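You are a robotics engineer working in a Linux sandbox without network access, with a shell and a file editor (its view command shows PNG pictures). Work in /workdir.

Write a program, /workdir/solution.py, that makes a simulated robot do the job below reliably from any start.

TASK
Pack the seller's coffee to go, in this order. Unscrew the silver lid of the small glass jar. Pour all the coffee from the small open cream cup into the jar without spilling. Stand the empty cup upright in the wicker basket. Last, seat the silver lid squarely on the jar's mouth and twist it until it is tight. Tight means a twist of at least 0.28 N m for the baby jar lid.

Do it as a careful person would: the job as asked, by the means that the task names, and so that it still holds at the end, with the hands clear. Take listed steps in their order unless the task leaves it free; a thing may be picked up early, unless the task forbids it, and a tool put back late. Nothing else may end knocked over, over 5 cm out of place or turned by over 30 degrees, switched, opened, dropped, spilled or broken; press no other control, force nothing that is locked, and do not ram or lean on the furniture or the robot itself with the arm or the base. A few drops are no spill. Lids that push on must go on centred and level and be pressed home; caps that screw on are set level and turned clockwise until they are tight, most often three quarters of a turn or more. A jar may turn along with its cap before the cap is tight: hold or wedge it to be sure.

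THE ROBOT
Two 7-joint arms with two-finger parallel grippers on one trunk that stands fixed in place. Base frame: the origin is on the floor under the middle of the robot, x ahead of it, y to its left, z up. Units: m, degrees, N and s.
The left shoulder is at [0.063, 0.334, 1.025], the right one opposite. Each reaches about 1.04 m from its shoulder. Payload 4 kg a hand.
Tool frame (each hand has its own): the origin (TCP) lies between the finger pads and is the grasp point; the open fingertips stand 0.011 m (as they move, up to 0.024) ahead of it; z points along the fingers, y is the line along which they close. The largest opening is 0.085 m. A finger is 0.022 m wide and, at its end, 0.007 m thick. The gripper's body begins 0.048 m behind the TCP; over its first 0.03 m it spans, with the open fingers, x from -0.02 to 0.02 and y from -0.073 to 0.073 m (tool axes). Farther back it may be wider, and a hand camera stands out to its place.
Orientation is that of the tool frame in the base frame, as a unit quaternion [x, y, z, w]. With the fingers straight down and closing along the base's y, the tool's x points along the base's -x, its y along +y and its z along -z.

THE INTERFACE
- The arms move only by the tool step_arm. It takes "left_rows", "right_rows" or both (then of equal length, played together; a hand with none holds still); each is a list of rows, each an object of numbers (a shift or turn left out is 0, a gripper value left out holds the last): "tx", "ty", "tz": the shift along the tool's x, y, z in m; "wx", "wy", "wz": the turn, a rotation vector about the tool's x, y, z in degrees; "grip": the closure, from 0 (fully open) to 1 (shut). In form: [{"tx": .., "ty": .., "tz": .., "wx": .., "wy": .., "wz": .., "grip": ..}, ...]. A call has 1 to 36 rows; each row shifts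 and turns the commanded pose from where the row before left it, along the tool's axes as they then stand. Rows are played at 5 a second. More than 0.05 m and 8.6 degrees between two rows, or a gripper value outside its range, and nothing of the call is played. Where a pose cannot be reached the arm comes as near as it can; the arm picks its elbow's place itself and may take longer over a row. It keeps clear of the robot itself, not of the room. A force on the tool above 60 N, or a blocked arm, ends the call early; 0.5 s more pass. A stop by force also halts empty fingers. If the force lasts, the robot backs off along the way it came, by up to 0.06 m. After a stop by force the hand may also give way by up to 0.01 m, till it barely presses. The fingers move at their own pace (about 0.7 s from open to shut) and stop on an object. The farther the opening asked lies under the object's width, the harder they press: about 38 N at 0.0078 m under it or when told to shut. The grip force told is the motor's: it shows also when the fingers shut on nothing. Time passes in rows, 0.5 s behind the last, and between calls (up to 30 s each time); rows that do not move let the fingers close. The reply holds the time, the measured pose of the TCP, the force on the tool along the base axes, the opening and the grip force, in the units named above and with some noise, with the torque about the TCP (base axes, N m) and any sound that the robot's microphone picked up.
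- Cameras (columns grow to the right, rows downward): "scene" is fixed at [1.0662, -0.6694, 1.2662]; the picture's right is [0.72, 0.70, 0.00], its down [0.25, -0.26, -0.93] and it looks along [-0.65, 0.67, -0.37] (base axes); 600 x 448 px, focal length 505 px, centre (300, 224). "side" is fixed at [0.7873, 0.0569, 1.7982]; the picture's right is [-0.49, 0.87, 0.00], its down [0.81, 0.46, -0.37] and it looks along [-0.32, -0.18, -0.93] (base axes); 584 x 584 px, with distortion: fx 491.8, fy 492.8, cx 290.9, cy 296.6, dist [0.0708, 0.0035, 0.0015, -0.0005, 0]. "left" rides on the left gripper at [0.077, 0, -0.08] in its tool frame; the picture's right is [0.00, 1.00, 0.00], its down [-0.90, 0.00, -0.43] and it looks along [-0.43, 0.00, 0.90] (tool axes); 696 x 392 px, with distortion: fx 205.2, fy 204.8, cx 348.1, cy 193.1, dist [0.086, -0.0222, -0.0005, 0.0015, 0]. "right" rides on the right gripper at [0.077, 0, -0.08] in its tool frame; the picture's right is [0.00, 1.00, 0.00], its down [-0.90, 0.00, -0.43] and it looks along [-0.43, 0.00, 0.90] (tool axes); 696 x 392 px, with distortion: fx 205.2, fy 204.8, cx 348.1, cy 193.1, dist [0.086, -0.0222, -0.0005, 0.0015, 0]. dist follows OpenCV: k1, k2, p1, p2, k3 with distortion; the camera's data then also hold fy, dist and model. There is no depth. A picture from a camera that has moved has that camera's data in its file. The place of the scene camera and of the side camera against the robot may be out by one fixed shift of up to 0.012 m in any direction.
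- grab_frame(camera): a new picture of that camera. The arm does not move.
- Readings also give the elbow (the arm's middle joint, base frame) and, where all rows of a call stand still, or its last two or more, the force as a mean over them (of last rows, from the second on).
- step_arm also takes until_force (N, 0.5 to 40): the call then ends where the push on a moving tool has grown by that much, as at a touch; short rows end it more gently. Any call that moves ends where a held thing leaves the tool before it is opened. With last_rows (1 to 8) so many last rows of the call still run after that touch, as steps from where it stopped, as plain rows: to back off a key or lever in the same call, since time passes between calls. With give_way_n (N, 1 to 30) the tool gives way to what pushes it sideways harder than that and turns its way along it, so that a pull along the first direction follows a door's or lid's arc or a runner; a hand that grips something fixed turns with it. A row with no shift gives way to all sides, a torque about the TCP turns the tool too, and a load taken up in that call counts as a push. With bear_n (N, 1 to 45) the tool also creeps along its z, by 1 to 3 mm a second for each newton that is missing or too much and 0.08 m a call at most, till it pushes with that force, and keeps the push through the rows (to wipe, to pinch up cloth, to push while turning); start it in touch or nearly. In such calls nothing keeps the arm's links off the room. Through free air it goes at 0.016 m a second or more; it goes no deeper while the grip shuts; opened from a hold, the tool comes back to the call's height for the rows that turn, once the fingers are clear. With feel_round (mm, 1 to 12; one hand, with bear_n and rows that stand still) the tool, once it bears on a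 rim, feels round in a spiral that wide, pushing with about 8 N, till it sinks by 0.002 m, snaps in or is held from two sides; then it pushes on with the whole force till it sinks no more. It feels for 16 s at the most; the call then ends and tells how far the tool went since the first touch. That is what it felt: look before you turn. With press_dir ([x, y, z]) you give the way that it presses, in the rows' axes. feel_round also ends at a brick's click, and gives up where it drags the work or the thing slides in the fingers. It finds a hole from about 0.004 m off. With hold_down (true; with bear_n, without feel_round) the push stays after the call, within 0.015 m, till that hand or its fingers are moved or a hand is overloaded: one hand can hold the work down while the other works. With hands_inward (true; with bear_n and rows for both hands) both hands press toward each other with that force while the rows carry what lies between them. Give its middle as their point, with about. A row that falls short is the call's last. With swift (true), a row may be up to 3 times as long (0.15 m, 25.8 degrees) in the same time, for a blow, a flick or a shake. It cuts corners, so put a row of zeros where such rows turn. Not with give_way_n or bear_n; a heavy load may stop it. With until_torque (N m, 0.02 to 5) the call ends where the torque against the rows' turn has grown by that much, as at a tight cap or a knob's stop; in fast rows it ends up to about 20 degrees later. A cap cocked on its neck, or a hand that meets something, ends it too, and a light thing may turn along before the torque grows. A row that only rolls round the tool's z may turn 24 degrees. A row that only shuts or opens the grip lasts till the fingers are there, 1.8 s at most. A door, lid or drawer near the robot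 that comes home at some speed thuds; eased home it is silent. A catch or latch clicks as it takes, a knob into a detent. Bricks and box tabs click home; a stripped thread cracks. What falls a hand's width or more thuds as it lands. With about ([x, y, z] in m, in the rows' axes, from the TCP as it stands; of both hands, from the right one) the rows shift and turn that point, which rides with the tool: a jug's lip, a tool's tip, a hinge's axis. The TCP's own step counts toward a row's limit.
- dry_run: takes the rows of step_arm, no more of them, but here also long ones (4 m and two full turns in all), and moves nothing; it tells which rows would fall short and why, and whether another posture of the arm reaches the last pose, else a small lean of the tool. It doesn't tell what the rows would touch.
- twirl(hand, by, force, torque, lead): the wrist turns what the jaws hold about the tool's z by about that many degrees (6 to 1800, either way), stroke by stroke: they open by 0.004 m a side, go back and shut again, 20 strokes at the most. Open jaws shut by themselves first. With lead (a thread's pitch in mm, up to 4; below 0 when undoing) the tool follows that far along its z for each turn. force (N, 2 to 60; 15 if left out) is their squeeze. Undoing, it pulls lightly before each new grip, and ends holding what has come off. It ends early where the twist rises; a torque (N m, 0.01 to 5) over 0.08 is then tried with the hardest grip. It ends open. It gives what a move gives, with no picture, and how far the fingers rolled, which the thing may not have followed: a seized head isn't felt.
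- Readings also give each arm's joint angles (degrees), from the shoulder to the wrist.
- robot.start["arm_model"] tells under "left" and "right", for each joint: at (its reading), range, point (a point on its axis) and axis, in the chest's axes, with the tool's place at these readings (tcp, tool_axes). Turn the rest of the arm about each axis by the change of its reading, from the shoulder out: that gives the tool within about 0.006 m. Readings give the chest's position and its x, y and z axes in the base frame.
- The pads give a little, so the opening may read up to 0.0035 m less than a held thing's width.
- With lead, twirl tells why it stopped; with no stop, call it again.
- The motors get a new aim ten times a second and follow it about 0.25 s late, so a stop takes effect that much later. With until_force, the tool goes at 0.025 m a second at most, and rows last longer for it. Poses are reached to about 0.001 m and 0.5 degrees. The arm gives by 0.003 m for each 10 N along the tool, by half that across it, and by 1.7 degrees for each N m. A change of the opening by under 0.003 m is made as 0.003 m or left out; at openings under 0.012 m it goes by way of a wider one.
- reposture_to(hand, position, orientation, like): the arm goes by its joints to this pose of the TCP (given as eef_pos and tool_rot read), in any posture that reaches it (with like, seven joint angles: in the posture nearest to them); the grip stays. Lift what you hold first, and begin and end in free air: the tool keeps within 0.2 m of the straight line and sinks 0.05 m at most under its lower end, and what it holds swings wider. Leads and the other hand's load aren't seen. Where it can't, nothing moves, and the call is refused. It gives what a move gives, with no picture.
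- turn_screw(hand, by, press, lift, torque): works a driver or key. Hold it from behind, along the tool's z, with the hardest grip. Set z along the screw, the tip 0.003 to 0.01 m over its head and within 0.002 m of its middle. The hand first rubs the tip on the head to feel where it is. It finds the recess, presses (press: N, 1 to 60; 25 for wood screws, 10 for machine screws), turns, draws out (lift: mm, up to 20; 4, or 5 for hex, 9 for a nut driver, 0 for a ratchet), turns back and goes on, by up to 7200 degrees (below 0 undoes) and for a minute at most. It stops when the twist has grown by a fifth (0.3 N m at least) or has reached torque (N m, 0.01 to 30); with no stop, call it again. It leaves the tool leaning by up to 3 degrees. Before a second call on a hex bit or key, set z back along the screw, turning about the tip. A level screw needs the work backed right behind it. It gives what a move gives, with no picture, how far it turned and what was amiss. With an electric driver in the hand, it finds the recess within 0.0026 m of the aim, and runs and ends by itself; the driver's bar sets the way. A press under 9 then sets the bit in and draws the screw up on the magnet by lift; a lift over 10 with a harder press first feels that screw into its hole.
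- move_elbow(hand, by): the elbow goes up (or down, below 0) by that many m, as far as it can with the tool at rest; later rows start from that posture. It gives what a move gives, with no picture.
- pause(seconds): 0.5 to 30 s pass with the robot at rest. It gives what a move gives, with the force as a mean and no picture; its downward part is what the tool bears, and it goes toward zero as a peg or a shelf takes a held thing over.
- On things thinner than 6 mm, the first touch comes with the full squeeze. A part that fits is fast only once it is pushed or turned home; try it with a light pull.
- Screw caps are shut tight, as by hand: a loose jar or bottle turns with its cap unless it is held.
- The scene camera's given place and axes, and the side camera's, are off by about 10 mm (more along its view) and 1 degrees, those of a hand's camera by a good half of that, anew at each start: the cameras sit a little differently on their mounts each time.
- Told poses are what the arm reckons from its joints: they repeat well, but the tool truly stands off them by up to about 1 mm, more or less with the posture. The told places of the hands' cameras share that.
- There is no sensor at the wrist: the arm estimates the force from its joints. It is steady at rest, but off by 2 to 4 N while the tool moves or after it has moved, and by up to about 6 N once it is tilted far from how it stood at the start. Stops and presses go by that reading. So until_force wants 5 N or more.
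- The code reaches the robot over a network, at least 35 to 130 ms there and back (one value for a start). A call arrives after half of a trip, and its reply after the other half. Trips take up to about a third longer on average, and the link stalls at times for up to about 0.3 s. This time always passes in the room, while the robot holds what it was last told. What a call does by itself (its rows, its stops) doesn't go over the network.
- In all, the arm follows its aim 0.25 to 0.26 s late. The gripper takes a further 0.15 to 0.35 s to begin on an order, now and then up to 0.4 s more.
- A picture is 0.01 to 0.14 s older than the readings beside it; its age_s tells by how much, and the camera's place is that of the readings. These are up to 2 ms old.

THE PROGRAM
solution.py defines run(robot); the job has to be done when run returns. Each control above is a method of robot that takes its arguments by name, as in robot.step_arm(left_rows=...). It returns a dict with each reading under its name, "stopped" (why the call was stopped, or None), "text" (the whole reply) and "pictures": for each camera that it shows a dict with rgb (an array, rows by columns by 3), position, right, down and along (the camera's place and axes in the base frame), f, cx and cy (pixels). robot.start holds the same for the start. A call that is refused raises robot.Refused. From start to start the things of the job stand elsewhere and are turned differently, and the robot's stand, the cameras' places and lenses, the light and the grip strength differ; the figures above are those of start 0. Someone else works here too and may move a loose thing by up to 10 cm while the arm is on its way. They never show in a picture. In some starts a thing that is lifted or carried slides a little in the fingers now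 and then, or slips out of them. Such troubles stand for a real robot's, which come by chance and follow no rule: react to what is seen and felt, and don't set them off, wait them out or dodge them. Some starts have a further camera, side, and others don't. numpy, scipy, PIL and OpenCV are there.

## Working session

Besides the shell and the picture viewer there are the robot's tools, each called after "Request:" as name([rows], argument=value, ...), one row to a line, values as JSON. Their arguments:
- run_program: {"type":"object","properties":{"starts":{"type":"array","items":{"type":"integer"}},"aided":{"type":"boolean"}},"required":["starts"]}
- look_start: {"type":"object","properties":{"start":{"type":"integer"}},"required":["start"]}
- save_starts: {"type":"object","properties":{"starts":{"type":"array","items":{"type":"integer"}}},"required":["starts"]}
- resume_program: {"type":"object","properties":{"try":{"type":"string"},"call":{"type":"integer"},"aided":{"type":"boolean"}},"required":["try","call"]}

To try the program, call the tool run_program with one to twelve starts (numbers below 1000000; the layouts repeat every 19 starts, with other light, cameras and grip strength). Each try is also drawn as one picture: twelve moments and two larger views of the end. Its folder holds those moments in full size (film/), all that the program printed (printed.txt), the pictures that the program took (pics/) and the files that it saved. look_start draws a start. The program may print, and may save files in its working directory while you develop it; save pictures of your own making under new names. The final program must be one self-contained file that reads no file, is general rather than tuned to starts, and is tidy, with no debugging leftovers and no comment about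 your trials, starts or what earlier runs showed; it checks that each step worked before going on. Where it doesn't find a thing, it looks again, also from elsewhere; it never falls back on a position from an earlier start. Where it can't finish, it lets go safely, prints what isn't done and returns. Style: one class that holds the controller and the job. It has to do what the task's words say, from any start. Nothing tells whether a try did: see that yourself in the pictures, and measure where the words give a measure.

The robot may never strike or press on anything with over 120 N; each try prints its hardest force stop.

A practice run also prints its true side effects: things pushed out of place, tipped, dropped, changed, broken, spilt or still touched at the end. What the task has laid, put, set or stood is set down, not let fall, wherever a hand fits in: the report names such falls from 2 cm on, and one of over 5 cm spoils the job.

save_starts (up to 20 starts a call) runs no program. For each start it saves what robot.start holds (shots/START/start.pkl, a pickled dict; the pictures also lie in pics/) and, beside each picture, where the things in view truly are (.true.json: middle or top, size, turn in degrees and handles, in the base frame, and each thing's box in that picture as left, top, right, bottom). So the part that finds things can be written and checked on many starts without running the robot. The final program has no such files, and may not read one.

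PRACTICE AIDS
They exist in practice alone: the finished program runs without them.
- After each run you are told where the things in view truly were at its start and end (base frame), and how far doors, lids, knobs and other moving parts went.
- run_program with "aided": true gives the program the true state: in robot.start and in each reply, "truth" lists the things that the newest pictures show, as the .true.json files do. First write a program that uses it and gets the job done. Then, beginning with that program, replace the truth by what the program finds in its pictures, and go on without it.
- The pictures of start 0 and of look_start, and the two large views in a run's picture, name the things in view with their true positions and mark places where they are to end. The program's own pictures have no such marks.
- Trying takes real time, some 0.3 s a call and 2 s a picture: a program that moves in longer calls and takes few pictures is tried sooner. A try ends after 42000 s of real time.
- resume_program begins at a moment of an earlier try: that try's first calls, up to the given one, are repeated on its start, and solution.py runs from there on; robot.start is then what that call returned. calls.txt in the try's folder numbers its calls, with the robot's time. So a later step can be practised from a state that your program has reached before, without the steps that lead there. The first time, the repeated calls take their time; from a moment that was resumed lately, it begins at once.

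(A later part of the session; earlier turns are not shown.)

Request:
run_program(starts=[114,124,125,126,127,128,129,130,131,132,133,134])

```text
start 114: the program ran to its end; ended at 582 s after 338 calls; force stops 0; side effects: none; picture: runs/032_start114/film.png
truly, at the start (base frame, m): baby jar middle [0.63, -0.15, 0.831], turned 180.0 degrees; snack cup middle [0.696, -0.38, 0.826], turned 164.0 degrees; wicker basket top [0.549, 0.137, 0.807], turned -104.0 degrees; wicker basket middle [0.549, 0.137, 0.841], turned -104.0 degrees
truly, at the end (base frame, m): baby jar middle [0.609, -0.192, 0.831], turned 180.0 degrees; snack cup middle [0.551, 0.156, 0.833], turned -106.0 degrees; wicker basket top [0.549, 0.137, 0.807], turned -104.0 degrees; baby jar lid middle [0.609, -0.192, 0.858], turned -62.0 degrees; pepper-labeled shaker flap middle [0.766, -0.178, 0.865], turned to -0.0 degrees (shut 0.0, open 120.0); salt-labeled shaker flap middle [0.77, -0.267, 0.865], turned to -0.0 degrees (shut 0.0, open 120.0); pepper-labeled shaker top middle [0.79, -0.18, 0.858], turned 175.0 degrees; salt-labeled shaker top middle [0.79, -0.265, 0.858], turned -176.0 degrees; pepper-labeled shaker middle [0.79, -0.18, 0.83], turned 175.0 degrees; salt-labeled shaker middle [0.79, -0.265, 0.83], turned -176.0 degrees; kitchen scale tare button middle [0.764, -0.07, 0.819], slid to -0.0 (shut 0.0, open 0.002); scale power switch middle [0.764, 0.052, 0.822], slid to 0.0 (shut 0.0, open 0.008); serving bowl middle [0.81, -0.415, 0.83], turned 180.0 degrees; wicker basket middle [0.549, 0.137, 0.841], turned -104.0 degrees; kitchen scale middle [0.85, -0.015, 0.809], turned -90.0 degrees; coin middle [0.76, 0.15, 0.801], turned 180.0 degrees
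truly, parts that move: salt-labeled shaker flap turns from 0 (shut) to 120 (open) degrees: -0 at the start, -0 to -0 on the way, -0 at the end; pepper-labeled shaker flap turns from 0 (shut) to 120 (open) degrees: -0 at the start, -0 to -0 on the way, -0 at the end; kitchen scale tare button slides from 0 (shut) to 2 (open) mm: -0 at the start, -0 to -0 on the way, -0 at the end; scale power switch slides from 0 (shut) to 8 (open) mm: 0 at the start, 0 to 0 on the way, 0 at the end; dial turns from 0 (shut) to 355 (open) degrees: 0 at the start, 0 to 0 on the way, 0 at the end
jar>tighten>tighten stops so far: 2
287 shut_jar>tighten>tighten stops so far: 2
288 shut_jar>tighten>tighten stops so far: 2
289 shut_jar>tighten>tighten stops so far: 2
290 shut_jar>tighten>tighten stops so far: 2
291 shut_jar>tighten>tighten stops so far: 2
292 shut_jar>tighten>tighten stops so far: 2
293 shut_jar>tighten>tighten stops so far: 2
295 shut_jar>tighten>tighten>lid_lifts stops so far: 2
296 shut_jar>tighten>tighten>regrip_lid>open stops so far: 2
297 shut_jar>tighten>tighten>regrip_lid stops so far: 2
298 shut_jar>tighten>tighten>regrip_lid>shut_on stops so far: 2
299 shut_jar>tighten>tighten stops so far: 2
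300 shut_jar>tighten>tighten stops so far: 2
301 shut_jar>tighten>tighten stops so far: 2
302 shut_jar>tighten>tighten stops so far: 2
303 shut_jar>tighten>tighten stops so far: 2
304 shut_jar>tighten>tighten stops so far: 2
305 shut_jar>tighten>tighten stops so far: 2
306 shut_jar>tighten>tighten stops so far: 2
307 shut_jar>tighten>tighten stops so far: 2
308 shut_jar>tighten>tighten stops so far: 2
309 shut_jar>tighten>tighten>regrip_lid>open stops so far: 2
310 shut_jar>tighten>tighten>regrip_lid stops so far: 2
311 shut_jar>tighten>tighten>regrip_lid>shut_on stops so far: 2
312 shut_jar>tighten>tighten stops so far: 2
313 shut_jar>tighten>tighten stops so far: 2
314 shut_jar>tighten>tighten stops so far: 2
315 shut_jar>tighten>tighten stops so far: 2
316 shut_jar>tighten>tighten stops so far: 2
317 shut_jar>tighten>tighten stops so far: 2
318 shut_jar>tighten>tighten stops so far: 2
319 shut_jar>tighten>tighten stops so far: 2
320 shut_jar>tighten>tighten stops so far: 2
321 shut_jar>tighten>tighten stops so far: 2
322 shut_jar>tighten>tighten>regrip_lid>open stops so far: 2
323 shut_jar>tighten>tighten>regrip_lid stops so far: 2
324 shut_jar>tighten>tighten>regrip_lid>shut_on stops so far: 2
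325 shut_jar>tighten>tighten stops so far: 2
326 shut_jar>tighten>tighten stops so far: 2
327 shut_jar>tighten>tighten stops so far: 2
328 shut_jar>tighten>tighten stops so far: 2
329 shut_jar>tighten>tighten stops so far: 2
330 shut_jar>tighten>tighten stops so far: 2
turn 276
331 shut_jar>open stops so far: 2
332 shut_jar>rise stops so far: 2
334 shut_jar>release_jar>open stops so far: 2
335 shut_jar>release_jar stops so far: 2
336 shut_jar>release_jar>park_left>travel stops so far: 2
337 shut_jar>find>travel stops so far: 2
The coffee is packed.
t=582 338 l1/0 l1/3 c0/0 c0/0 c1/4 c2/8 l0/2 l0/1 l0/1 l0/2 l1/11 l0/0 l1/2 l0/0 l0/0 l0/0 l7/0

start 124: the program ran to its end; ended at 362 s after 198 calls; force stops 0; side effects: none; picture: runs/032_start124/film.png
truly, at the start (base frame, m): baby jar middle [0.68, -0.1, 0.831], turned 180.0 degrees; snack cup middle [0.576, -0.353, 0.826], turned -92.0 degrees; wicker basket top [0.621, 0.17, 0.807], turned 88.0 degrees
truly, at the end (base frame, m): baby jar middle [0.68, -0.103, 0.831], turned -179.0 degrees; snack cup middle [0.626, 0.182, 0.833], turned -32.0 degrees; wicker basket top [0.621, 0.17, 0.807], turned 88.0 degrees; baby jar lid middle [0.68, -0.103, 0.858], turned -109.0 degrees; pepper-labeled shaker flap middle [0.816, -0.128, 0.865], turned to -0.0 degrees (shut 0.0, open 120.0); salt-labeled shaker flap middle [0.82, -0.217, 0.865], turned to -0.0 degrees (shut 0.0, open 120.0); pepper-labeled shaker top middle [0.84, -0.13, 0.858], turned 175.0 degrees; pepper-labeled shaker middle [0.84, -0.13, 0.83], turned 175.0 degrees; kitchen scale tare button middle [0.814, -0.02, 0.819], slid to -0.0 (shut 0.0, open 0.002); salt-labeled shaker top middle [0.84, -0.215, 0.858],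 turned -176.0 degrees; salt-labeled shaker middle [0.84, -0.215, 0.83], turned -176.0 degrees; scale power switch middle [0.814, 0.102, 0.822], slid to 0.0 (shut 0.0, open 0.008); wicker basket middle [0.621, 0.17, 0.841], turned 88.0 degrees; kitchen scale middle [0.9, 0.035, 0.809], turned -90.0 degrees; serving bowl middle [0.86, -0.365, 0.83], turned 180.0 degrees; coin middle [0.81, 0.2, 0.801], turned 180.0 degrees
truly, parts that move: pepper-labeled shaker flap turns from 0 (shut) to 120 (open) degrees: -0 at the start, -0 to -0 on the way, -0 at the end; salt-labeled shaker flap turns from 0 (shut) to 120 (open) degrees: -0 at the start, -0 to -0 on the way, -0 at the end; kitchen scale tare button slides from 0 (shut) to 2 (open) mm: -0 at the start, -0 to -0 on the way, -0 at the end; scale power switch slides from 0 (shut) to 8 (open) mm: 0 at the start, 0 to 0 on the way, 0 at the end; dial turns from 0 (shut) to 355 (open) degrees: 0 at the start, 0 to 0 on the way, 0 at the end
77 pour>bring_cup_to_jar right hand out of reach, approached as far as the arm can: row 1
79 pour>bring_cup_to_jar>in_reach every row is in reach
turn 276
The coffee is packed.
t=362 198 l1/2 l1/2 c0/2 c1/2 c0/2 c0/2 l0/2 l1/1 l1/1 l1/0

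start 125: the program ran to its end; ended at 364 s after 196 calls; force stops 0; side effects: none; picture: runs/032_start125/film.png
truly, at the start (base frame, m): baby jar middle [0.63, -0.15, 0.831], turned 180.0 degrees; snack cup middle [0.487, -0.12, 0.826], turned -174.0 degrees; wicker basket top [0.577, 0.306, 0.807], turned -180.0 degrees
truly, at the end (base frame, m): baby jar middle [0.631, -0.151, 0.831], turned -179.0 degrees; snack cup middle [0.588, 0.31, 0.833], turned -159.0 degrees; wicker basket top [0.577, 0.306, 0.807], turned -180.0 degrees; baby jar lid middle [0.631, -0.151, 0.858], turned 0.0 degrees; pepper-labeled shaker flap middle [0.766, -0.178, 0.865], turned to -0.0 degrees (shut 0.0, open 120.0); salt-labeled shaker flap middle [0.77, -0.267, 0.865], turned to -0.0 degrees (shut 0.0, open 120.0); pepper-labeled shaker top middle [0.79, -0.18, 0.858], turned 175.0 degrees; pepper-labeled shaker middle [0.79, -0.18, 0.83], turned 175.0 degrees; kitchen scale tare button middle [0.764, -0.07, 0.819], slid to -0.0 (shut 0.0, open 0.002); salt-labeled shaker top middle [0.79, -0.265, 0.858], turned -176.0 degrees; salt-labeled shaker middle [0.79, -0.265, 0.83], turned -176.0 degrees; scale power switch middle [0.764, 0.052, 0.822], slid to 0.0 (shut 0.0, open 0.008); kitchen scale middle [0.85, -0.015, 0.809], turned -90.0 degrees; serving bowl middle [0.81, -0.415, 0.83], turned 180.0 degrees; coin middle [0.76, 0.15, 0.801], turned 180.0 degrees; dial middle [0.99, -0.17, 0.848], turned to 0.0 degrees (shut 0.0, open 355.0)
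truly, parts that move: salt-labeled shaker flap turns from 0 (shut) to 120 (open) degrees: -0 at the start, -0 to -0 on the way, -0 at the end; pepper-labeled shaker flap turns from 0 (shut) to 120 (open) degrees: -0 at the start, -0 to -0 on the way, -0 at the end; kitchen scale tare button slides from 0 (shut) to 2 (open) mm: -0 at the start, -0 to -0 on the way, -0 at the end; scale power switch slides from 0 (shut) to 8 (open) mm: 0 at the start, 0 to 0 on the way, 0 at the end; dial turns from 0 (shut) to 355 (open) degrees: 0 at the start, 0 to 0 on the way, 0 at the end
77 pour>bring_cup_to_jar>in_reach every row is in reach
turn 272
The coffee is packed.
t=363 196 l2/4 l0/3 c0/0 c0/2 c0/2 c1/2 l1/1 l0/0 l0/0 l1/0

start 126: the program ran to its end; ended at 377 s after 200 calls; force stops 0; side effects: something was spilt; picture: runs/032_start126/film.png
truly, at the start (base frame, m): baby jar middle [0.63, -0.15, 0.831], turned 180.0 degrees; snack cup middle [0.618, -0.372, 0.826], turned -74.0 degrees; wicker basket top [0.6, 0.139, 0.807], turned 92.0 degrees; wicker basket middle [0.6, 0.139, 0.841], turned 92.0 degrees; baby jar lid middle [0.63, -0.15, 0.858], turned 180.0 degrees
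truly, at the end (base frame, m): baby jar middle [0.629, -0.152, 0.831], turned -176.0 degrees; snack cup middle [0.618, 0.146, 0.833], turned -63.0 degrees; wicker basket top [0.6, 0.139, 0.807], turned 92.0 degrees; baby jar lid middle [0.629, -0.152, 0.858], turned -129.0 degrees; pepper-labeled shaker flap middle [0.766, -0.178, 0.865], turned to -0.0 degrees (shut 0.0, open 120.0); salt-labeled shaker flap middle [0.77, -0.267, 0.865], turned to -0.0 degrees (shut 0.0, open 120.0); pepper-labeled shaker top middle [0.79, -0.18, 0.858], turned 175.0 degrees; pepper-labeled shaker middle [0.79, -0.18, 0.83], turned 175.0 degrees; kitchen scale tare button middle [0.764, -0.07, 0.819], slid to -0.0 (shut 0.0, open 0.002); salt-labeled shaker top middle [0.79, -0.265, 0.858], turned -176.0 degrees; salt-labeled shaker middle [0.79, -0.265, 0.83], turned -176.0 degrees; scale power switch middle [0.764, 0.052, 0.822], slid to 0.0 (shut 0.0, open 0.008); wicker basket middle [0.6, 0.139, 0.841], turned 92.0 degrees; kitchen scale middle [0.85, -0.015, 0.809], turned -90.0 degrees; serving bowl middle [0.81, -0.415, 0.83], turned 180.0 degrees; coin middle [0.76, 0.15, 0.801], turned 180.0 degrees
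truly, parts that move: salt-labeled shaker flap turns from 0 (shut) to 120 (open) degrees: -0 at the start, -0 to -0 on the way, -0 at the end; pepper-labeled shaker flap turns from 0 (shut) to 120 (open) degrees: -0 at the start, -0 to -0 on the way, -0 at the end; kitchen scale tare button slides from 0 (shut) to 2 (open) mm: -0 at the start, -0 to -0 on the way, -0 at the end; scale power switch slides from 0 (shut) to 8 (open) mm: 0 at the start, 0 to 0 on the way, 0 at the end; dial turns from 0 (shut) to 355 (open) degrees: 0 at the start, 0 to 0 on the way, 0 at the end; spray bottle trigger turns from 0 (shut) to 20 (open) degrees: -0 at the start, -0 to -0 on the way, -0 at the end
77 pour>bring_cup_to_jar>in_reach every row is in reach
139 shut_jar>seat_lid the right tool went since the first touch: [0.0, -0.0004, -0.0002]
turn 276
The coffee is packed.
t=377 200 l1/2 l0/3 c0/1 c0/2 c0/1 c0/1 l1/3 l0/2 l0/2 l0/6 l0/5

start 127: the program ran to its end; ended at 367 s after 198 calls; force stops 0; side effects: none; picture: runs/032_start127/film.png
truly, at the start (base frame, m): baby jar middle [0.63, -0.05, 0.831], turned 180.0 degrees; snack cup middle [0.552, -0.369, 0.826], turned -37.0 degrees; wicker basket top [0.566, 0.19, 0.807], turned 1.0 degrees; baby jar lid middle [0.63, -0.05, 0.858], turned 180.0 degrees; wicker basket middle [0.566, 0.19, 0.841], turned 1.0 degrees; salt-labeled shaker flap middle [0.77, -0.167, 0.865], turned to -0.0 degrees (shut 0.0, open 120.0)
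truly, at the end (base frame, m): baby jar middle [0.629, -0.052, 0.831], turned -176.0 degrees; snack cup middle [0.564, 0.191, 0.833], turned 2.0 degrees; wicker basket top [0.566, 0.19, 0.807], turned 1.0 degrees; baby jar lid middle [0.629, -0.052, 0.858], turned -131.0 degrees; pepper-labeled shaker flap middle [0.766, -0.078, 0.865], turned to -0.0 degrees (shut 0.0, open 120.0); salt-labeled shaker flap middle [0.77, -0.167, 0.865], turned to -0.0 degrees (shut 0.0, open 120.0); pepper-labeled shaker top middle [0.79, -0.08, 0.858], turned 175.0 degrees; pepper-labeled shaker middle [0.79, -0.08, 0.83], turned 175.0 degrees; kitchen scale tare button middle [0.764, 0.03, 0.819], slid to -0.0 (shut 0.0, open 0.002); salt-labeled shaker top middle [0.79, -0.165, 0.858], turned -176.0 degrees; salt-labeled shaker middle [0.79, -0.165, 0.83], turned -176.0 degrees; wicker basket middle [0.566, 0.19, 0.841], turned 1.0 degrees; scale power switch middle [0.764, 0.152, 0.822], slid to 0.0 (shut 0.0, open 0.008); kitchen scale middle [0.85, 0.085, 0.809], turned -90.0 degrees; serving bowl middle [0.81, -0.315, 0.83], turned 180.0 degrees; coin middle [0.76, 0.25, 0.801], turned 180.0 degrees
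truly, parts that move: salt-labeled shaker flap turns from 0 (shut) to 120 (open) degrees: -0 at the start, -0 to -0 on the way, -0 at the end; pepper-labeled shaker flap turns from 0 (shut) to 120 (open) degrees: -0 at the start, -0 to -0 on the way, -0 at the end; kitchen scale tare button slides from 0 (shut) to 2 (open) mm: -0 at the start, -0 to -0 on the way, -0 at the end; scale power switch slides from 0 (shut) to 8 (open) mm: 0 at the start, 0 to 0 on the way, 0 at the end; dial turns from 0 (shut) to 355 (open) degrees: 0 at the start, 0 to 0 on the way, 0 at the end
77 pour>bring_cup_to_jar>in_reach every row is in reach
139 shut_jar>seat_lid the right tool went since the first touch: [-0.0018, -0.0013, -0.0081] / stopped in row 4 (right hand): it san
turn 276
The coffee is packed.
t=367 198 l1/1 l1/2 c0/1 c0/0 c0/0 c0/0 l1/2 l0/2 l1/3 l0/6 l0/6

start 128: the program ran to its end; ended at 558 s after 322 calls; force stops 0; side effects: jar tipped; jar was pushed out of place; picture: runs/032_start128/film.png
truly, at the start (base frame, m): baby jar middle [0.63, -0.1, 0.831], turned 180.0 degrees; snack cup middle [0.621, -0.404, 0.826], turned 98.0 degrees; wicker basket top [0.6, 0.17, 0.807], turned -90.0 degrees; wicker basket middle [0.6, 0.17, 0.841], turned -90.0 degrees
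truly, at the end (base frame, m): baby jar middle [0.603, -0.166, 0.833], turned 79.0 degrees; snack cup middle [0.61, 0.18, 0.833], turned 133.0 degrees; wicker basket top [0.6, 0.17, 0.807], turned -90.0 degrees; wicker basket middle [0.6, 0.17, 0.841], turned -90.0 degrees; scale power switch middle [0.764, 0.102, 0.822], slid to 0.0 (shut 0.0, open 0.008); coin middle [0.76, 0.2, 0.801], turned 180.0 degrees; kitchen scale tare button middle [0.764, -0.02, 0.819], slid to -0.0 (shut 0.0, open 0.002); coin middle [0.76, 0.245, 0.801], turned -110.0 degrees; baby jar lid middle [0.632, -0.171, 0.833], turned 78.0 degrees; pepper-labeled shaker flap middle [0.766, -0.128, 0.865], turned to -0.0 degrees (shut 0.0, open 120.0); sponge middle [0.78, 0.34, 0.816]
truly, parts that move: salt-labeled shaker flap turns from 0 (shut) to 120 (open) degrees: -0 at the start, -0 to -0 on the way, -0 at the end; pepper-labeled shaker flap turns from 0 (shut) to 120 (open) degrees: -0 at the start, -0 to -0 on the way, -0 at the end; kitchen scale tare button slides from 0 (shut) to 2 (open) mm: -0 at the start, -0 to -0 on the way, -0 at the end; scale power switch slides from 0 (shut) to 8 (open) mm: 0 at the start, 0 to 0 on the way, 0 at the end; dial turns from 0 (shut) to 355 (open) degrees: 0 at the start, 0 to 0 on the way, 0 at the end
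ar: 2
Trouble: the right hand fell short of its goal.
  at call 261
262 let_go>let_go>rise stops so far: 3 / stopped in row 2 (right hand): the arm was blocked; the commanded pose is now the measured o
264 let_go>let_go>put_aside>glide stops so far: 4 / stopped in row 9 (right hand): the arm was blocked; the commanded pose is now the measured o
266 let_go>let_go>open stops so far: 4
267 let_go>let_go>rise stops so far: 4
268 let_go>let_go>open stops so far: 4
269 let_go>let_go>release_jar>open stops so far: 4
270 let_go>let_go>release_jar stops so far: 4
271 let_go>let_go>release_jar>park_left>travel stops so far: 4
272 look_round>travel stops so far: 4
275 look_round>find>travel stops so far: 4
277 look_round>find>travel stops so far: 4
279 shut_jar>unscrew>hold_jar>travel stops so far: 4
281 shut_jar>unscrew>hold_jar>travel stops so far: 4
282 shut_jar>unscrew>hold_jar>open stops so far: 4
284 shut_jar>unscrew>hold_jar stops so far: 4
286 shut_jar>unscrew>hold_jar stops so far: 4
288 shut_jar>unscrew>hold_jar>shut_on stops so far: 4
290 shut_jar>unscrew>regrip_lid>open stops so far: 4
291 shut_jar>unscrew>regrip_lid stops so far: 4
292 shut_jar>unscrew>regrip_lid>shut_on stops so far: 4
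294 shut_jar>unscrew>lid_lifts stops so far: 4
295 shut_jar>unscrew stops so far: 4
296 shut_jar>unscrew>lid_lifts stops so far: 4
298 shut_jar>unscrew>glide stops so far: 4
Trouble: the right hand fell short of its goal.
  at call 298
299 let_go>let_go>rise stops so far: 5 / stopped in row 2 (right hand): the arm was blocked; the commanded pose is now the measured o
301 let_go>let_go>put_aside>glide stops so far: 5 / stopped in row 9 (right hand): the held thing left the tool; the commanded pose is now the m
302 let_go>let_go>open stops so far: 5
303 let_go>let_go>rise stops so far: 5
304 let_go>let_go>open stops so far: 5
305 let_go>let_go>release_jar>open stops so far: 5
306 let_go>let_go>release_jar stops so far: 5
307 let_go>let_go>release_jar>park_left>travel stops so far: 5
308 look_round>travel stops so far: 5
311 look_round>find>travel stops so far: 5
313 look_round>find>travel stops so far: 5
315 look_round>find>travel stops so far: 5
317 look_round>find>travel stops so far: 5
319 look_round>find>travel stops so far: 5
Trouble: the jar is nowhere to be seen.
  at call 320
321 let_go>let_go>open stops so far: 5
322 let_go>let_go>open stops so far: 5
Not done: screwing the lid on tight.
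t=558 322 l1/1 l1/2 c0/0 c0/3 c0/2 c0/0 l1/0 l1/2 l0/2 l1/2 l1/18 l1/11 l6/13

start 129: the program ran to its end; ended at 376 s after 213 calls; force stops 0; side effects: none; picture: runs/032_start129/film.png
truly, at the start (base frame, m): baby jar middle [0.63, -0.05, 0.831], turned 180.0 degrees; snack cup middle [0.634, -0.126, 0.826], turned 6.0 degrees; wicker basket top [0.581, 0.245, 0.807], turned -83.0 degrees; baby jar lid middle [0.63, -0.05, 0.858], turned 180.0 degrees; wicker basket middle [0.581, 0.245, 0.841], turned -83.0 degrees
truly, at the end (base frame, m): baby jar middle [0.629, -0.017, 0.831], turned -175.0 degrees; snack cup middle [0.588, 0.256, 0.833], turned -42.0 degrees; wicker basket top [0.581, 0.245, 0.807], turned -83.0 degrees; baby jar lid middle [0.629, -0.017, 0.858], turned -130.0 degrees; pepper-labeled shaker flap middle [0.766, -0.078, 0.865], turned to -0.0 degrees (shut 0.0, open 120.0); kitchen scale tare button middle [0.764, 0.03, 0.819], slid to -0.0 (shut 0.0, open 0.002); pepper-labeled shaker top middle [0.79, -0.08, 0.858], turned 175.0 degrees; salt-labeled shaker flap middle [0.77, -0.166, 0.865], turned to -0.0 degrees (shut 0.0, open 120.0); pepper-labeled shaker middle [0.79, -0.08, 0.83], turned 175.0 degrees; salt-labeled shaker top middle [0.79, -0.165, 0.858], turned -176.0 degrees; salt-labeled shaker middle [0.79, -0.165, 0.83], turned -176.0 degrees; scale power switch middle [0.764, 0.152, 0.822], slid to 0.0 (shut 0.0, open 0.008); wicker basket middle [0.581, 0.245, 0.841], turned -83.0 degrees; kitchen scale middle [0.85, 0.085, 0.809], turned -90.0 degrees; coin middle [0.76, 0.25, 0.801], turned -180.0 degrees; serving bowl middle [0.81, -0.315, 0.83], turned 180.0 degrees
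truly, parts that move: salt-labeled shaker flap turns from 0 (shut) to 120 (open) degrees: -0 at the start, -0 to -0 on the way, -0 at the end; pepper-labeled shaker flap turns from 0 (shut) to 120 (open) degrees: -0 at the start, -0 to -0 on the way, -0 at the end; kitchen scale tare button slides from 0 (shut) to 2 (open) mm: -0 at the start, -0 to -0 on the way, -0 at the end; scale power switch slides from 0 (shut) to 8 (open) mm: 0 at the start, 0 to 0 on the way, 0 at the end; dial turns from 0 (shut) to 355 (open) degrees: 0 at the start, 0 to 0 on the way, 0 at the end; spray bottle trigger turns from 0 (shut) to 20 (open) degrees: -0 at the start, -0 to -0 on the way, -0 at the end
95 pour>bring_cup_to_jar>in_reach every row is in reach
turn 272
The coffee is packed.
t=376 213 l1/1 l0/2 c0/0 c0/2 c0/1 c0/0 l1/3 l1/4 l0/4 l1/4

start 130: the program ran to its end; ended at 369 s after 198 calls; force stops 0; side effects: none; picture: runs/032_start130/film.png
truly, at the start (base frame, m): baby jar middle [0.63, -0.15, 0.831], turned 180.0 degrees; snack cup middle [0.554, -0.418, 0.826], turned -93.0 degrees; wicker basket top [0.551, 0.328, 0.807], turned -99.0 degrees; wicker basket middle [0.551, 0.328, 0.841], turned -99.0 degrees
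truly, at the end (base frame, m): baby jar middle [0.63, -0.15, 0.831], turned -178.0 degrees; snack cup middle [0.551, 0.334, 0.833], turned -5.0 degrees; wicker basket top [0.551, 0.328, 0.807], turned -99.0 degrees; baby jar lid middle [0.63, -0.15, 0.858], turned -108.0 degrees; pepper-labeled shaker flap middle [0.766, -0.178, 0.865], turned to -0.0 degrees (shut 0.0, open 120.0); salt-labeled shaker flap middle [0.77, -0.267, 0.865], turned to -0.0 degrees (shut 0.0, open 120.0); pepper-labeled shaker top middle [0.79, -0.18, 0.858], turned 175.0 degrees; pepper-labeled shaker middle [0.79, -0.18, 0.83], turned 175.0 degrees; kitchen scale tare button middle [0.764, -0.07, 0.819], slid to -0.0 (shut 0.0, open 0.002); salt-labeled shaker top middle [0.79, -0.265, 0.858], turned -176.0 degrees; salt-labeled shaker middle [0.79, -0.265, 0.83], turned -176.0 degrees; scale power switch middle [0.764, 0.052, 0.822], slid to 0.0 (shut 0.0, open 0.008); kitchen scale middle [0.85, -0.015, 0.809], turned -90.0 degrees; serving bowl middle [0.81, -0.415, 0.83], turned 180.0 degrees; coin middle [0.76, 0.15, 0.801], turned 180.0 degrees; dial middle [0.99, -0.17, 0.848], turned to 0.0 degrees (shut 0.0, open 355.0)
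truly, parts that move: salt-labeled shaker flap turns from 0 (shut) to 120 (open) degrees: -0 at the start, -0 to -0 on the way, -0 at the end; pepper-labeled shaker flap turns from 0 (shut) to 120 (open) degrees: -0 at the start, -0 to -0 on the way, -0 at the end; kitchen scale tare button slides from 0 (shut) to 2 (open) mm: -0 at the start, -0 to -0 on the way, -0 at the end; scale power switch slides from 0 (shut) to 8 (open) mm: 0 at the start, 0 to 0 on the way, 0 at the end; dial turns from 0 (shut) to 355 (open) degrees: 0 at the start, 0 to 0 on the way, 0 at the end
77 pour>bring_cup_to_jar right hand out of reach, approached as far as the arm can: row 1
79 pour>bring_cup_to_jar>in_reach every row is in reach
turn 276
The coffee is packed.
t=369 198 l0/1 l0/1 c0/1 c1/1 c1/1 c1/3 l0/3 l0/1 l0/1 l0/3

start 131: the program ran to its end; ended at 360 s after 199 calls; force stops 0; side effects: none; picture: runs/032_start131/film.png
truly, at the start (base frame, m): baby jar middle [0.63, -0.15, 0.831], turned 180.0 degrees; snack cup middle [0.573, -0.385, 0.826], turned 49.0 degrees; wicker basket top [0.586, 0.099, 0.807], turned 102.0 degrees; wicker basket middle [0.586, 0.099, 0.841], turned 102.0 degrees
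truly, at the end (base frame, m): baby jar middle [0.629, -0.156, 0.831], turned -178.0 degrees; snack cup middle [0.587, 0.104, 0.833], turned 174.0 degrees; wicker basket top [0.586, 0.099, 0.807], turned 102.0 degrees; baby jar lid middle [0.629, -0.156, 0.858], turned -133.0 degrees; pepper-labeled shaker flap middle [0.766, -0.178, 0.865], turned to -0.0 degrees (shut 0.0, open 120.0); salt-labeled shaker flap middle [0.77, -0.266, 0.865], turned to -0.0 degrees (shut 0.0, open 120.0); pepper-labeled shaker top middle [0.79, -0.18, 0.858], turned 175.0 degrees; pepper-labeled shaker middle [0.79, -0.18, 0.83], turned 175.0 degrees; kitchen scale tare button middle [0.764, -0.07, 0.819], slid to -0.0 (shut 0.0, open 0.002); salt-labeled shaker top middle [0.79, -0.265, 0.858], turned -176.0 degrees; salt-labeled shaker middle [0.79, -0.265, 0.83], turned -176.0 degrees; wicker basket middle [0.586, 0.099, 0.841], turned 102.0 degrees; scale power switch middle [0.764, 0.052, 0.822], slid to 0.0 (shut 0.0, open 0.008); kitchen scale middle [0.85, -0.015, 0.809], turned -90.0 degrees; serving bowl middle [0.81, -0.415, 0.83], turned 180.0 degrees; coin middle [0.76, 0.15, 0.801], turned -180.0 degrees
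truly, parts that move: salt-labeled shaker flap turns from 0 (shut) to 120 (open) degrees: -0 at the start, -0 to -0 on the way, -0 at the end; pepper-labeled shaker flap turns from 0 (shut) to 120 (open) degrees: -0 at the start, -0 to -0 on the way, -0 at the end; kitchen scale tare button slides from 0 (shut) to 2 (open) mm: -0 at the start, -0 to -0 on the way, -0 at the end; scale power switch slides from 0 (shut) to 8 (open) mm: 0 at the start, 0 to 0 on the way, 0 at the end; dial turns from 0 (shut) to 355 (open) degrees: 0 at the start, 0 to 0 on the way, 0 at the end
78 pour>bring_cup_to_jar>in_reach every row is in reach
140 shut_jar>seat_lid the right tool went since the first touch: [-0.0026, -0.0009, -0.0081] / stopped in row 4 (right hand): it san
turn 276
The coffee is packed.
t=360 199 l1/2 l1/4 c0/1 c1/3 c0/2 c0/4 l0/3 l1/0 l1/1 l0/0 l0/1

start 132: the program ran to its end; ended at 625 s after 343 calls; force stops 0; side effects: jar tipped; spilled 56 ml or g; jar was pushed out of place; something was spilt; picture: runs/032_start132/film.png
truly, at the start (base frame, m): baby jar middle [0.68, -0.05, 0.831], turned 180.0 degrees; snack cup middle [0.717, -0.236, 0.826], turned -143.0 degrees; wicker basket top [0.619, 0.305, 0.807], turned -112.0 degrees; baby jar lid middle [0.68, -0.05, 0.858], turned 180.0 degrees; wicker basket middle [0.619, 0.305, 0.841], turned -112.0 degrees
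truly, at the end (base frame, m): 
truly, parts that move: salt-labeled shaker flap turns from 0 (shut) to 120 (open) degrees: -0 at the start, -0 to -0 on the way, -0 at the end; pepper-labeled shaker flap turns from 0 (shut) to 120 (open) degrees: -0 at the start, -0 to -0 on the way, -0 at the end; kitchen scale tare button slides from 0 (shut) to 2 (open) mm: -0 at the start, -0 to -0 on the way, -0 at the end; scale power switch slides from 0 (shut) to 8 (open) mm: 0 at the start, 0 to 0 on the way, 0 at the end; dial turns from 0 (shut) to 355 (open) degrees: 0 at the start, 0 to 0 on the way, 0 at the end
 4
287 shut_jar>unscrew>hold_jar>shut_on stops so far: 4
289 shut_jar>unscrew>regrip_lid>open stops so far: 4
290 shut_jar>unscrew>regrip_lid stops so far: 4
291 shut_jar>unscrew>regrip_lid>shut_on stops so far: 4
293 shut_jar>unscrew>lid_lifts stops so far: 4
294 shut_jar>unscrew stops so far: 4
295 shut_jar>unscrew>lid_lifts stops so far: 4
297 shut_jar>unscrew>glide stops so far: 4
Trouble: the right hand fell short of its goal.
  at call 297
298 let_go>let_go>rise stops so far: 5 / stopped in row 2 (right hand): the arm was blocked; the commanded pose is now the measured o
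300 let_go>let_go>put_aside>glide stops so far: 6 / stopped in row 8 (right hand): the arm was blocked; the commanded pose is now the measured o
302 let_go>let_go>open stops so far: 6
303 let_go>let_go>rise stops so far: 6
304 let_go>let_go>open stops so far: 6
305 let_go>let_go>release_jar>open stops so far: 6
306 let_go>let_go>release_jar stops so far: 6
307 let_go>let_go>release_jar>park_left>travel stops so far: 6
308 look_round>travel stops so far: 6
311 look_round>find>travel stops so far: 6
313 look_round>find>travel stops so far: 6
315 shut_jar>unscrew>hold_jar>travel stops so far: 6
317 shut_jar>unscrew>hold_jar>travel stops so far: 6
318 shut_jar>unscrew>hold_jar>open stops so far: 6
320 shut_jar>unscrew>hold_jar stops so far: 6
322 shut_jar>unscrew>hold_jar stops so far: 6
324 shut_jar>unscrew>hold_jar>shut_on stops so far: 6
326 shut_jar>unscrew>regrip_lid>open stops so far: 6
327 shut_jar>unscrew>regrip_lid stops so far: 6
328 shut_jar>unscrew>regrip_lid>shut_on stops so far: 6
330 shut_jar>unscrew>lid_lifts stops so far: 6
331 shut_jar>unscrew stops so far: 6
332 shut_jar>unscrew>lid_lifts stops so far: 6
334 shut_jar>unscrew>glide stops so far: 6
Trouble: the right hand fell short of its goal.
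  at call 334
335 let_go>let_go>rise stops so far: 7 / stopped in row 2 (right hand): the arm was blocked; the commanded pose is now the measured o
337 let_go>let_go>put_aside>glide stops so far: 7 / stopped in row 9 (right hand): the held thing left the tool; the commanded pose is now the m
338 let_go>let_go>open stops so far: 7
339 let_go>let_go>rise stops so far: 7
340 let_go>let_go>open stops so far: 7
341 let_go>let_go>release_jar>open stops so far: 7
342 let_go>let_go>release_jar stops so far: 7
343 let_go>let_go>release_jar>park_left>travel stops so far: 7
Not done: screwing the lid on tight.
t=625 343 l0/2 l0/0 c0/0 c0/0 c0/0 c0/1 l0/0 l7/1 l6/1 l7/2 l1/7 l0/0 l1/12 l0/8

start 133: the program ran to its end; ended at 379 s after 200 calls; force stops 0; side effects: none; picture: runs/032_start133/film.png
truly, at the start (base frame, m): baby jar middle [0.63, -0.15, 0.831], turned 180.0 degrees; snack cup middle [0.696, -0.38, 0.826], turned 164.0 degrees; wicker basket top [0.549, 0.137, 0.807], turned -104.0 degrees; wicker basket middle [0.549, 0.137, 0.841], turned -104.0 degrees; baby jar lid middle [0.63, -0.15, 0.858], turned 180.0 degrees; scale power switch middle [0.764, 0.052, 0.822], slid to 0.0 (shut 0.0, open 0.008); coin middle [0.76, 0.15, 0.801], turned 180.0 degrees
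truly, at the end (base frame, m): baby jar middle [0.63, -0.152, 0.831], turned -179.0 degrees; snack cup middle [0.553, 0.14, 0.833], turned -151.0 degrees; wicker basket top [0.549, 0.137, 0.807], turned -104.0 degrees; baby jar lid middle [0.63, -0.152, 0.858], turned -110.0 degrees; pepper-labeled shaker flap middle [0.766, -0.178, 0.865], turned to -0.0 degrees (shut 0.0, open 120.0); salt-labeled shaker flap middle [0.77, -0.267, 0.865], turned to -0.0 degrees (shut 0.0, open 120.0); pepper-labeled shaker top middle [0.79, -0.18, 0.858], turned 175.0 degrees; pepper-labeled shaker middle [0.79, -0.18, 0.83], turned 175.0 degrees; kitchen scale tare button middle [0.764, -0.07, 0.819], slid to -0.0 (shut 0.0, open 0.002); salt-labeled shaker top middle [0.79, -0.265, 0.858], turned -176.0 degrees; salt-labeled shaker middle [0.79, -0.265, 0.83], turned -176.0 degrees; scale power switch middle [0.764, 0.052, 0.822], slid to 0.0 (shut 0.0, open 0.008); kitchen scale middle [0.85, -0.015, 0.809], turned -90.0 degrees; wicker basket middle [0.549, 0.137, 0.841], turned -104.0 degrees; serving bowl middle [0.81, -0.415, 0.83], turned 180.0 degrees; coin middle [0.76, 0.15, 0.801], turned 180.0 degrees
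truly, parts that move: scale power switch slides from 0 (shut) to 8 (open) mm: 0 at the start, 0 to 0 on the way, 0 at the end; salt-labeled shaker flap turns from 0 (shut) to 120 (open) degrees: -0 at the start, -0 to -0 on the way, -0 at the end; pepper-labeled shaker flap turns from 0 (shut) to 120 (open) degrees: -0 at the start, -0 to -0 on the way, -0 at the end; kitchen scale tare button slides from 0 (shut) to 2 (open) mm: -0 at the start, -0 to -0 on the way, -0 at the end; dial turns from 0 (shut) to 355 (open) degrees: 0 at the start, 0 to 0 on the way, 0 at the end
77 pour>bring_cup_to_jar right hand out of reach, approached as far as the arm can: row 1
79 pour>bring_cup_to_jar>in_reach every row is in reach
141 shut_jar>seat_lid the right tool went since the first touch: [-0.0025, 0.0015, -0.0082] / stopped in row 4 (right hand): it sank
turn 276
The coffee is packed.
t=379 200 l1/3 l0/0 c0/0 c0/4 c0/4 c0/5 l1/1 l0/0 l1/1 l1/2 l1/2

start 134: the program ran to its end; ended at 366 s after 197 calls; force stops 0; side effects: none; picture: runs/032_start134/film.png
truly, at the start (base frame, m): baby jar middle [0.63, -0.1, 0.831], turned 180.0 degrees; snack cup middle [0.533, -0.411, 0.826], turned 49.0 degrees; wicker basket top [0.547, 0.383, 0.807], turned -178.0 degrees; baby jar lid middle [0.63, -0.1, 0.858], turned 180.0 degrees; wicker basket middle [0.547, 0.383, 0.841], turned -178.0 degrees; scale power switch middle [0.764, 0.102, 0.822], slid to 0.0 (shut 0.0, open 0.008)
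truly, at the end (base frame, m): baby jar middle [0.629, -0.099, 0.831], turned -176.0 degrees; snack cup middle [0.553, 0.39, 0.833], turned 131.0 degrees; wicker basket top [0.547, 0.383, 0.807], turned -178.0 degrees; baby jar lid middle [0.629, -0.099, 0.858], turned -109.0 degrees; pepper-labeled shaker flap middle [0.766, -0.128, 0.865], turned to -0.0 degrees (shut 0.0, open 120.0); salt-labeled shaker flap middle [0.77, -0.217, 0.865], turned to -0.0 degrees (shut 0.0, open 120.0); pepper-labeled shaker top middle [0.79, -0.13, 0.858], turned 175.0 degrees; pepper-labeled shaker middle [0.79, -0.13, 0.83], turned 175.0 degrees; kitchen scale tare button middle [0.764, -0.02, 0.819], slid to -0.0 (shut 0.0, open 0.002); salt-labeled shaker top middle [0.79, -0.215, 0.858], turned -176.0 degrees; salt-labeled shaker middle [0.79, -0.215, 0.83], turned -176.0 degrees; scale power switch middle [0.764, 0.102, 0.822], slid to 0.0 (shut 0.0, open 0.008); kitchen scale middle [0.85, 0.035, 0.809], turned -90.0 degrees; serving bowl middle [0.81, -0.365, 0.83], turned 180.0 degrees; coin middle [0.76, 0.2, 0.801], turned 180.0 degrees; dial middle [0.99, -0.12, 0.848], turned to 0.0 degrees (shut 0.0, open 355.0)
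truly, parts that move: scale power switch slides from 0 (shut) to 8 (open) mm: 0 at the start, 0 to 0 on the way, 0 at the end; salt-labeled shaker flap turns from 0 (shut) to 120 (open) degrees: -0 at the start, -0 to -0 on the way, -0 at the end; pepper-labeled shaker flap turns from 0 (shut) to 120 (open) degrees: -0 at the start, -0 to -0 on the way, -0 at the end; kitchen scale tare button slides from 0 (shut) to 2 (open) mm: -0 at the start, -0 to -0 on the way, -0 at the end; dial turns from 0 (shut) to 355 (open) degrees: 0 at the start, 0 to 0 on the way, 0 at the end; spray bottle trigger turns from 0 (shut) to 20 (open) degrees: -0 at the start, -0 to -0 on the way, -0 at the end
77 pour>bring_cup_to_jar>in_reach every row is in reach
turn 280
The coffee is packed.
t=365 197 l1/2 l1/2 c0/0 c0/1 c0/1 c1/0 l0/0 l1/0 l1/0 l0/1
```

```bash
cd /workdir; ls runs | tail -20; wc -l dev/main.py; cat dev/spy.py
```

```text
027_start121
027_start122
027_start123
028_start115
028_start119
029_start119
030_start119
031_start119
032_start114
032_start124
032_start125
032_start126
032_start127
032_start128
032_start129
032_start130
032_start131
032_start132
032_start133
032_start134
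1108 dev/main.py

import pickle, traceback, time
class Spy(CoffeePacker):
    def __init__(s, robot):
        super().__init__(robot); s.shots = []; s.n = 0; s.logf = open('log.txt', 'w'); s.truth = {}; s.slid = []
    def log(s, *a, show=False):
        print(*a, file=s.logf, flush=True)
        if show: print(*a)
    def who(s):
        return '>'.join(f.name for f in traceback.extract_stack()[-9:-2] if f.name not in ('run', 'work', 'call', 'play', 'push', '<module>', 'main', '_run_code', '_run_module_as_main', 'move', 'attempt'))
    def call(s, control, **a):
        try: super().call(control, **a)
        finally: s.n += 1
        r = s.reading
        h = 'left' if 'left_rows' in a or a.get('hand') == 'left' else 'right'
        ex = ' / '.join(l for l in r['text'].split('\n') if l and not l.startswith(('left_', 'right_', 'chest', 't:', 'left joints', 'right joints')))
        if control != 'grab_frame':
            s.log(s.n, '%.1f' % r['t'], s.who(), h[0], r[h + '_eef_pos'], 'q', np.round(r[h + '_joint angles']).astype(int).tolist(), 'F', r[h + '_contact_force'], 'Tz', r['right_ft_torque'][2], r['left_ft_torque'][2], 'w', r[h + '_grip_width'], r[h + '_finger_force'], ex[:200])
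            if ex and 'as much as was asked' not in ex: print(s.n, s.who(), ex[:110])
        else:
            s.shots.append(dict(tag=s.who(), n=s.n, pic=dict(r['pictures']['right']), places=dict(s.places), held=s.held, open=s.jar_open, full=s.cup_full, grip=s.grip, mount=s.mount, wood=s.wood, state={k: v for k, v in r.items() if k not in ('pictures', 'text', 'truth')}))
        for t in (r.get('truth') or []):
            if isinstance(t, dict) and 'centre' in t and 'yaw' in t and 'tilt' in t:
                o = s.truth.get(t['name']); s.truth[t['name']] = t
                if not o or np.linalg.norm(np.subtract(o['centre'], t['centre'])) > 0.002 or o['tilt'] != t['tilt']: s.log('      TRUE', t['name'], t['centre'], t['yaw'], t['tilt'])
        if control == 'grab_frame': s.shots[-1]['truth'] = dict(s.truth)
    def search(s, picture, look, height, place, span=0.0):
        t0 = time.process_time(); m, p = super().search(picture, look, height, place, span)
        s.log('     see', s.n, '#%d' % (len(s.shots) - 1), look, height, 'span', span, '%.2f' % m, np.round(p, 4).tolist(), '%.1fs' % (time.process_time() - t0)); return m, p
    def stays(s, name):
        old = s.places[name]; ok = super().stays(name)
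        if not ok: s.log('MOVED', name, np.round(old, 3), np.round(s.places[name], 3), 'call', s.n, s.who(), show=True)
        return ok
    def calibrate(s, pictures):
        super().calibrate(pictures); s.log('   calib', np.round(s.mount, 4), s.places['jar'])
    def follow_grip(s):
        r = super().follow_grip(); d = (s.grip[0] - s.first_grip[0]) * 1e3
        s.log('   in hand', s.held, s.n, np.round(d, 1), 'tilt %.1f' % r[1]); s.slid.append('%s%.0f/%.0f' % (s.held[0], r[0] * 1e3, r[1]))
        return r
    def tighten(s, azimuth):
        r = super().tighten(azimuth); s.log('turn', r, show=True); return r
    def let_go(s):
        s.log('LET GO', s.n, traceback.format_exc()); print('  at call', s.n); super().let_go()
def run(robot):
    a = Spy(robot)
    try: a.work()
    finally: print('t=%.0f' % a.reading['t'], a.n, ' '.join(a.slid)); pickle.dump(a.shots, open('shots.pkl', 'wb'))
```

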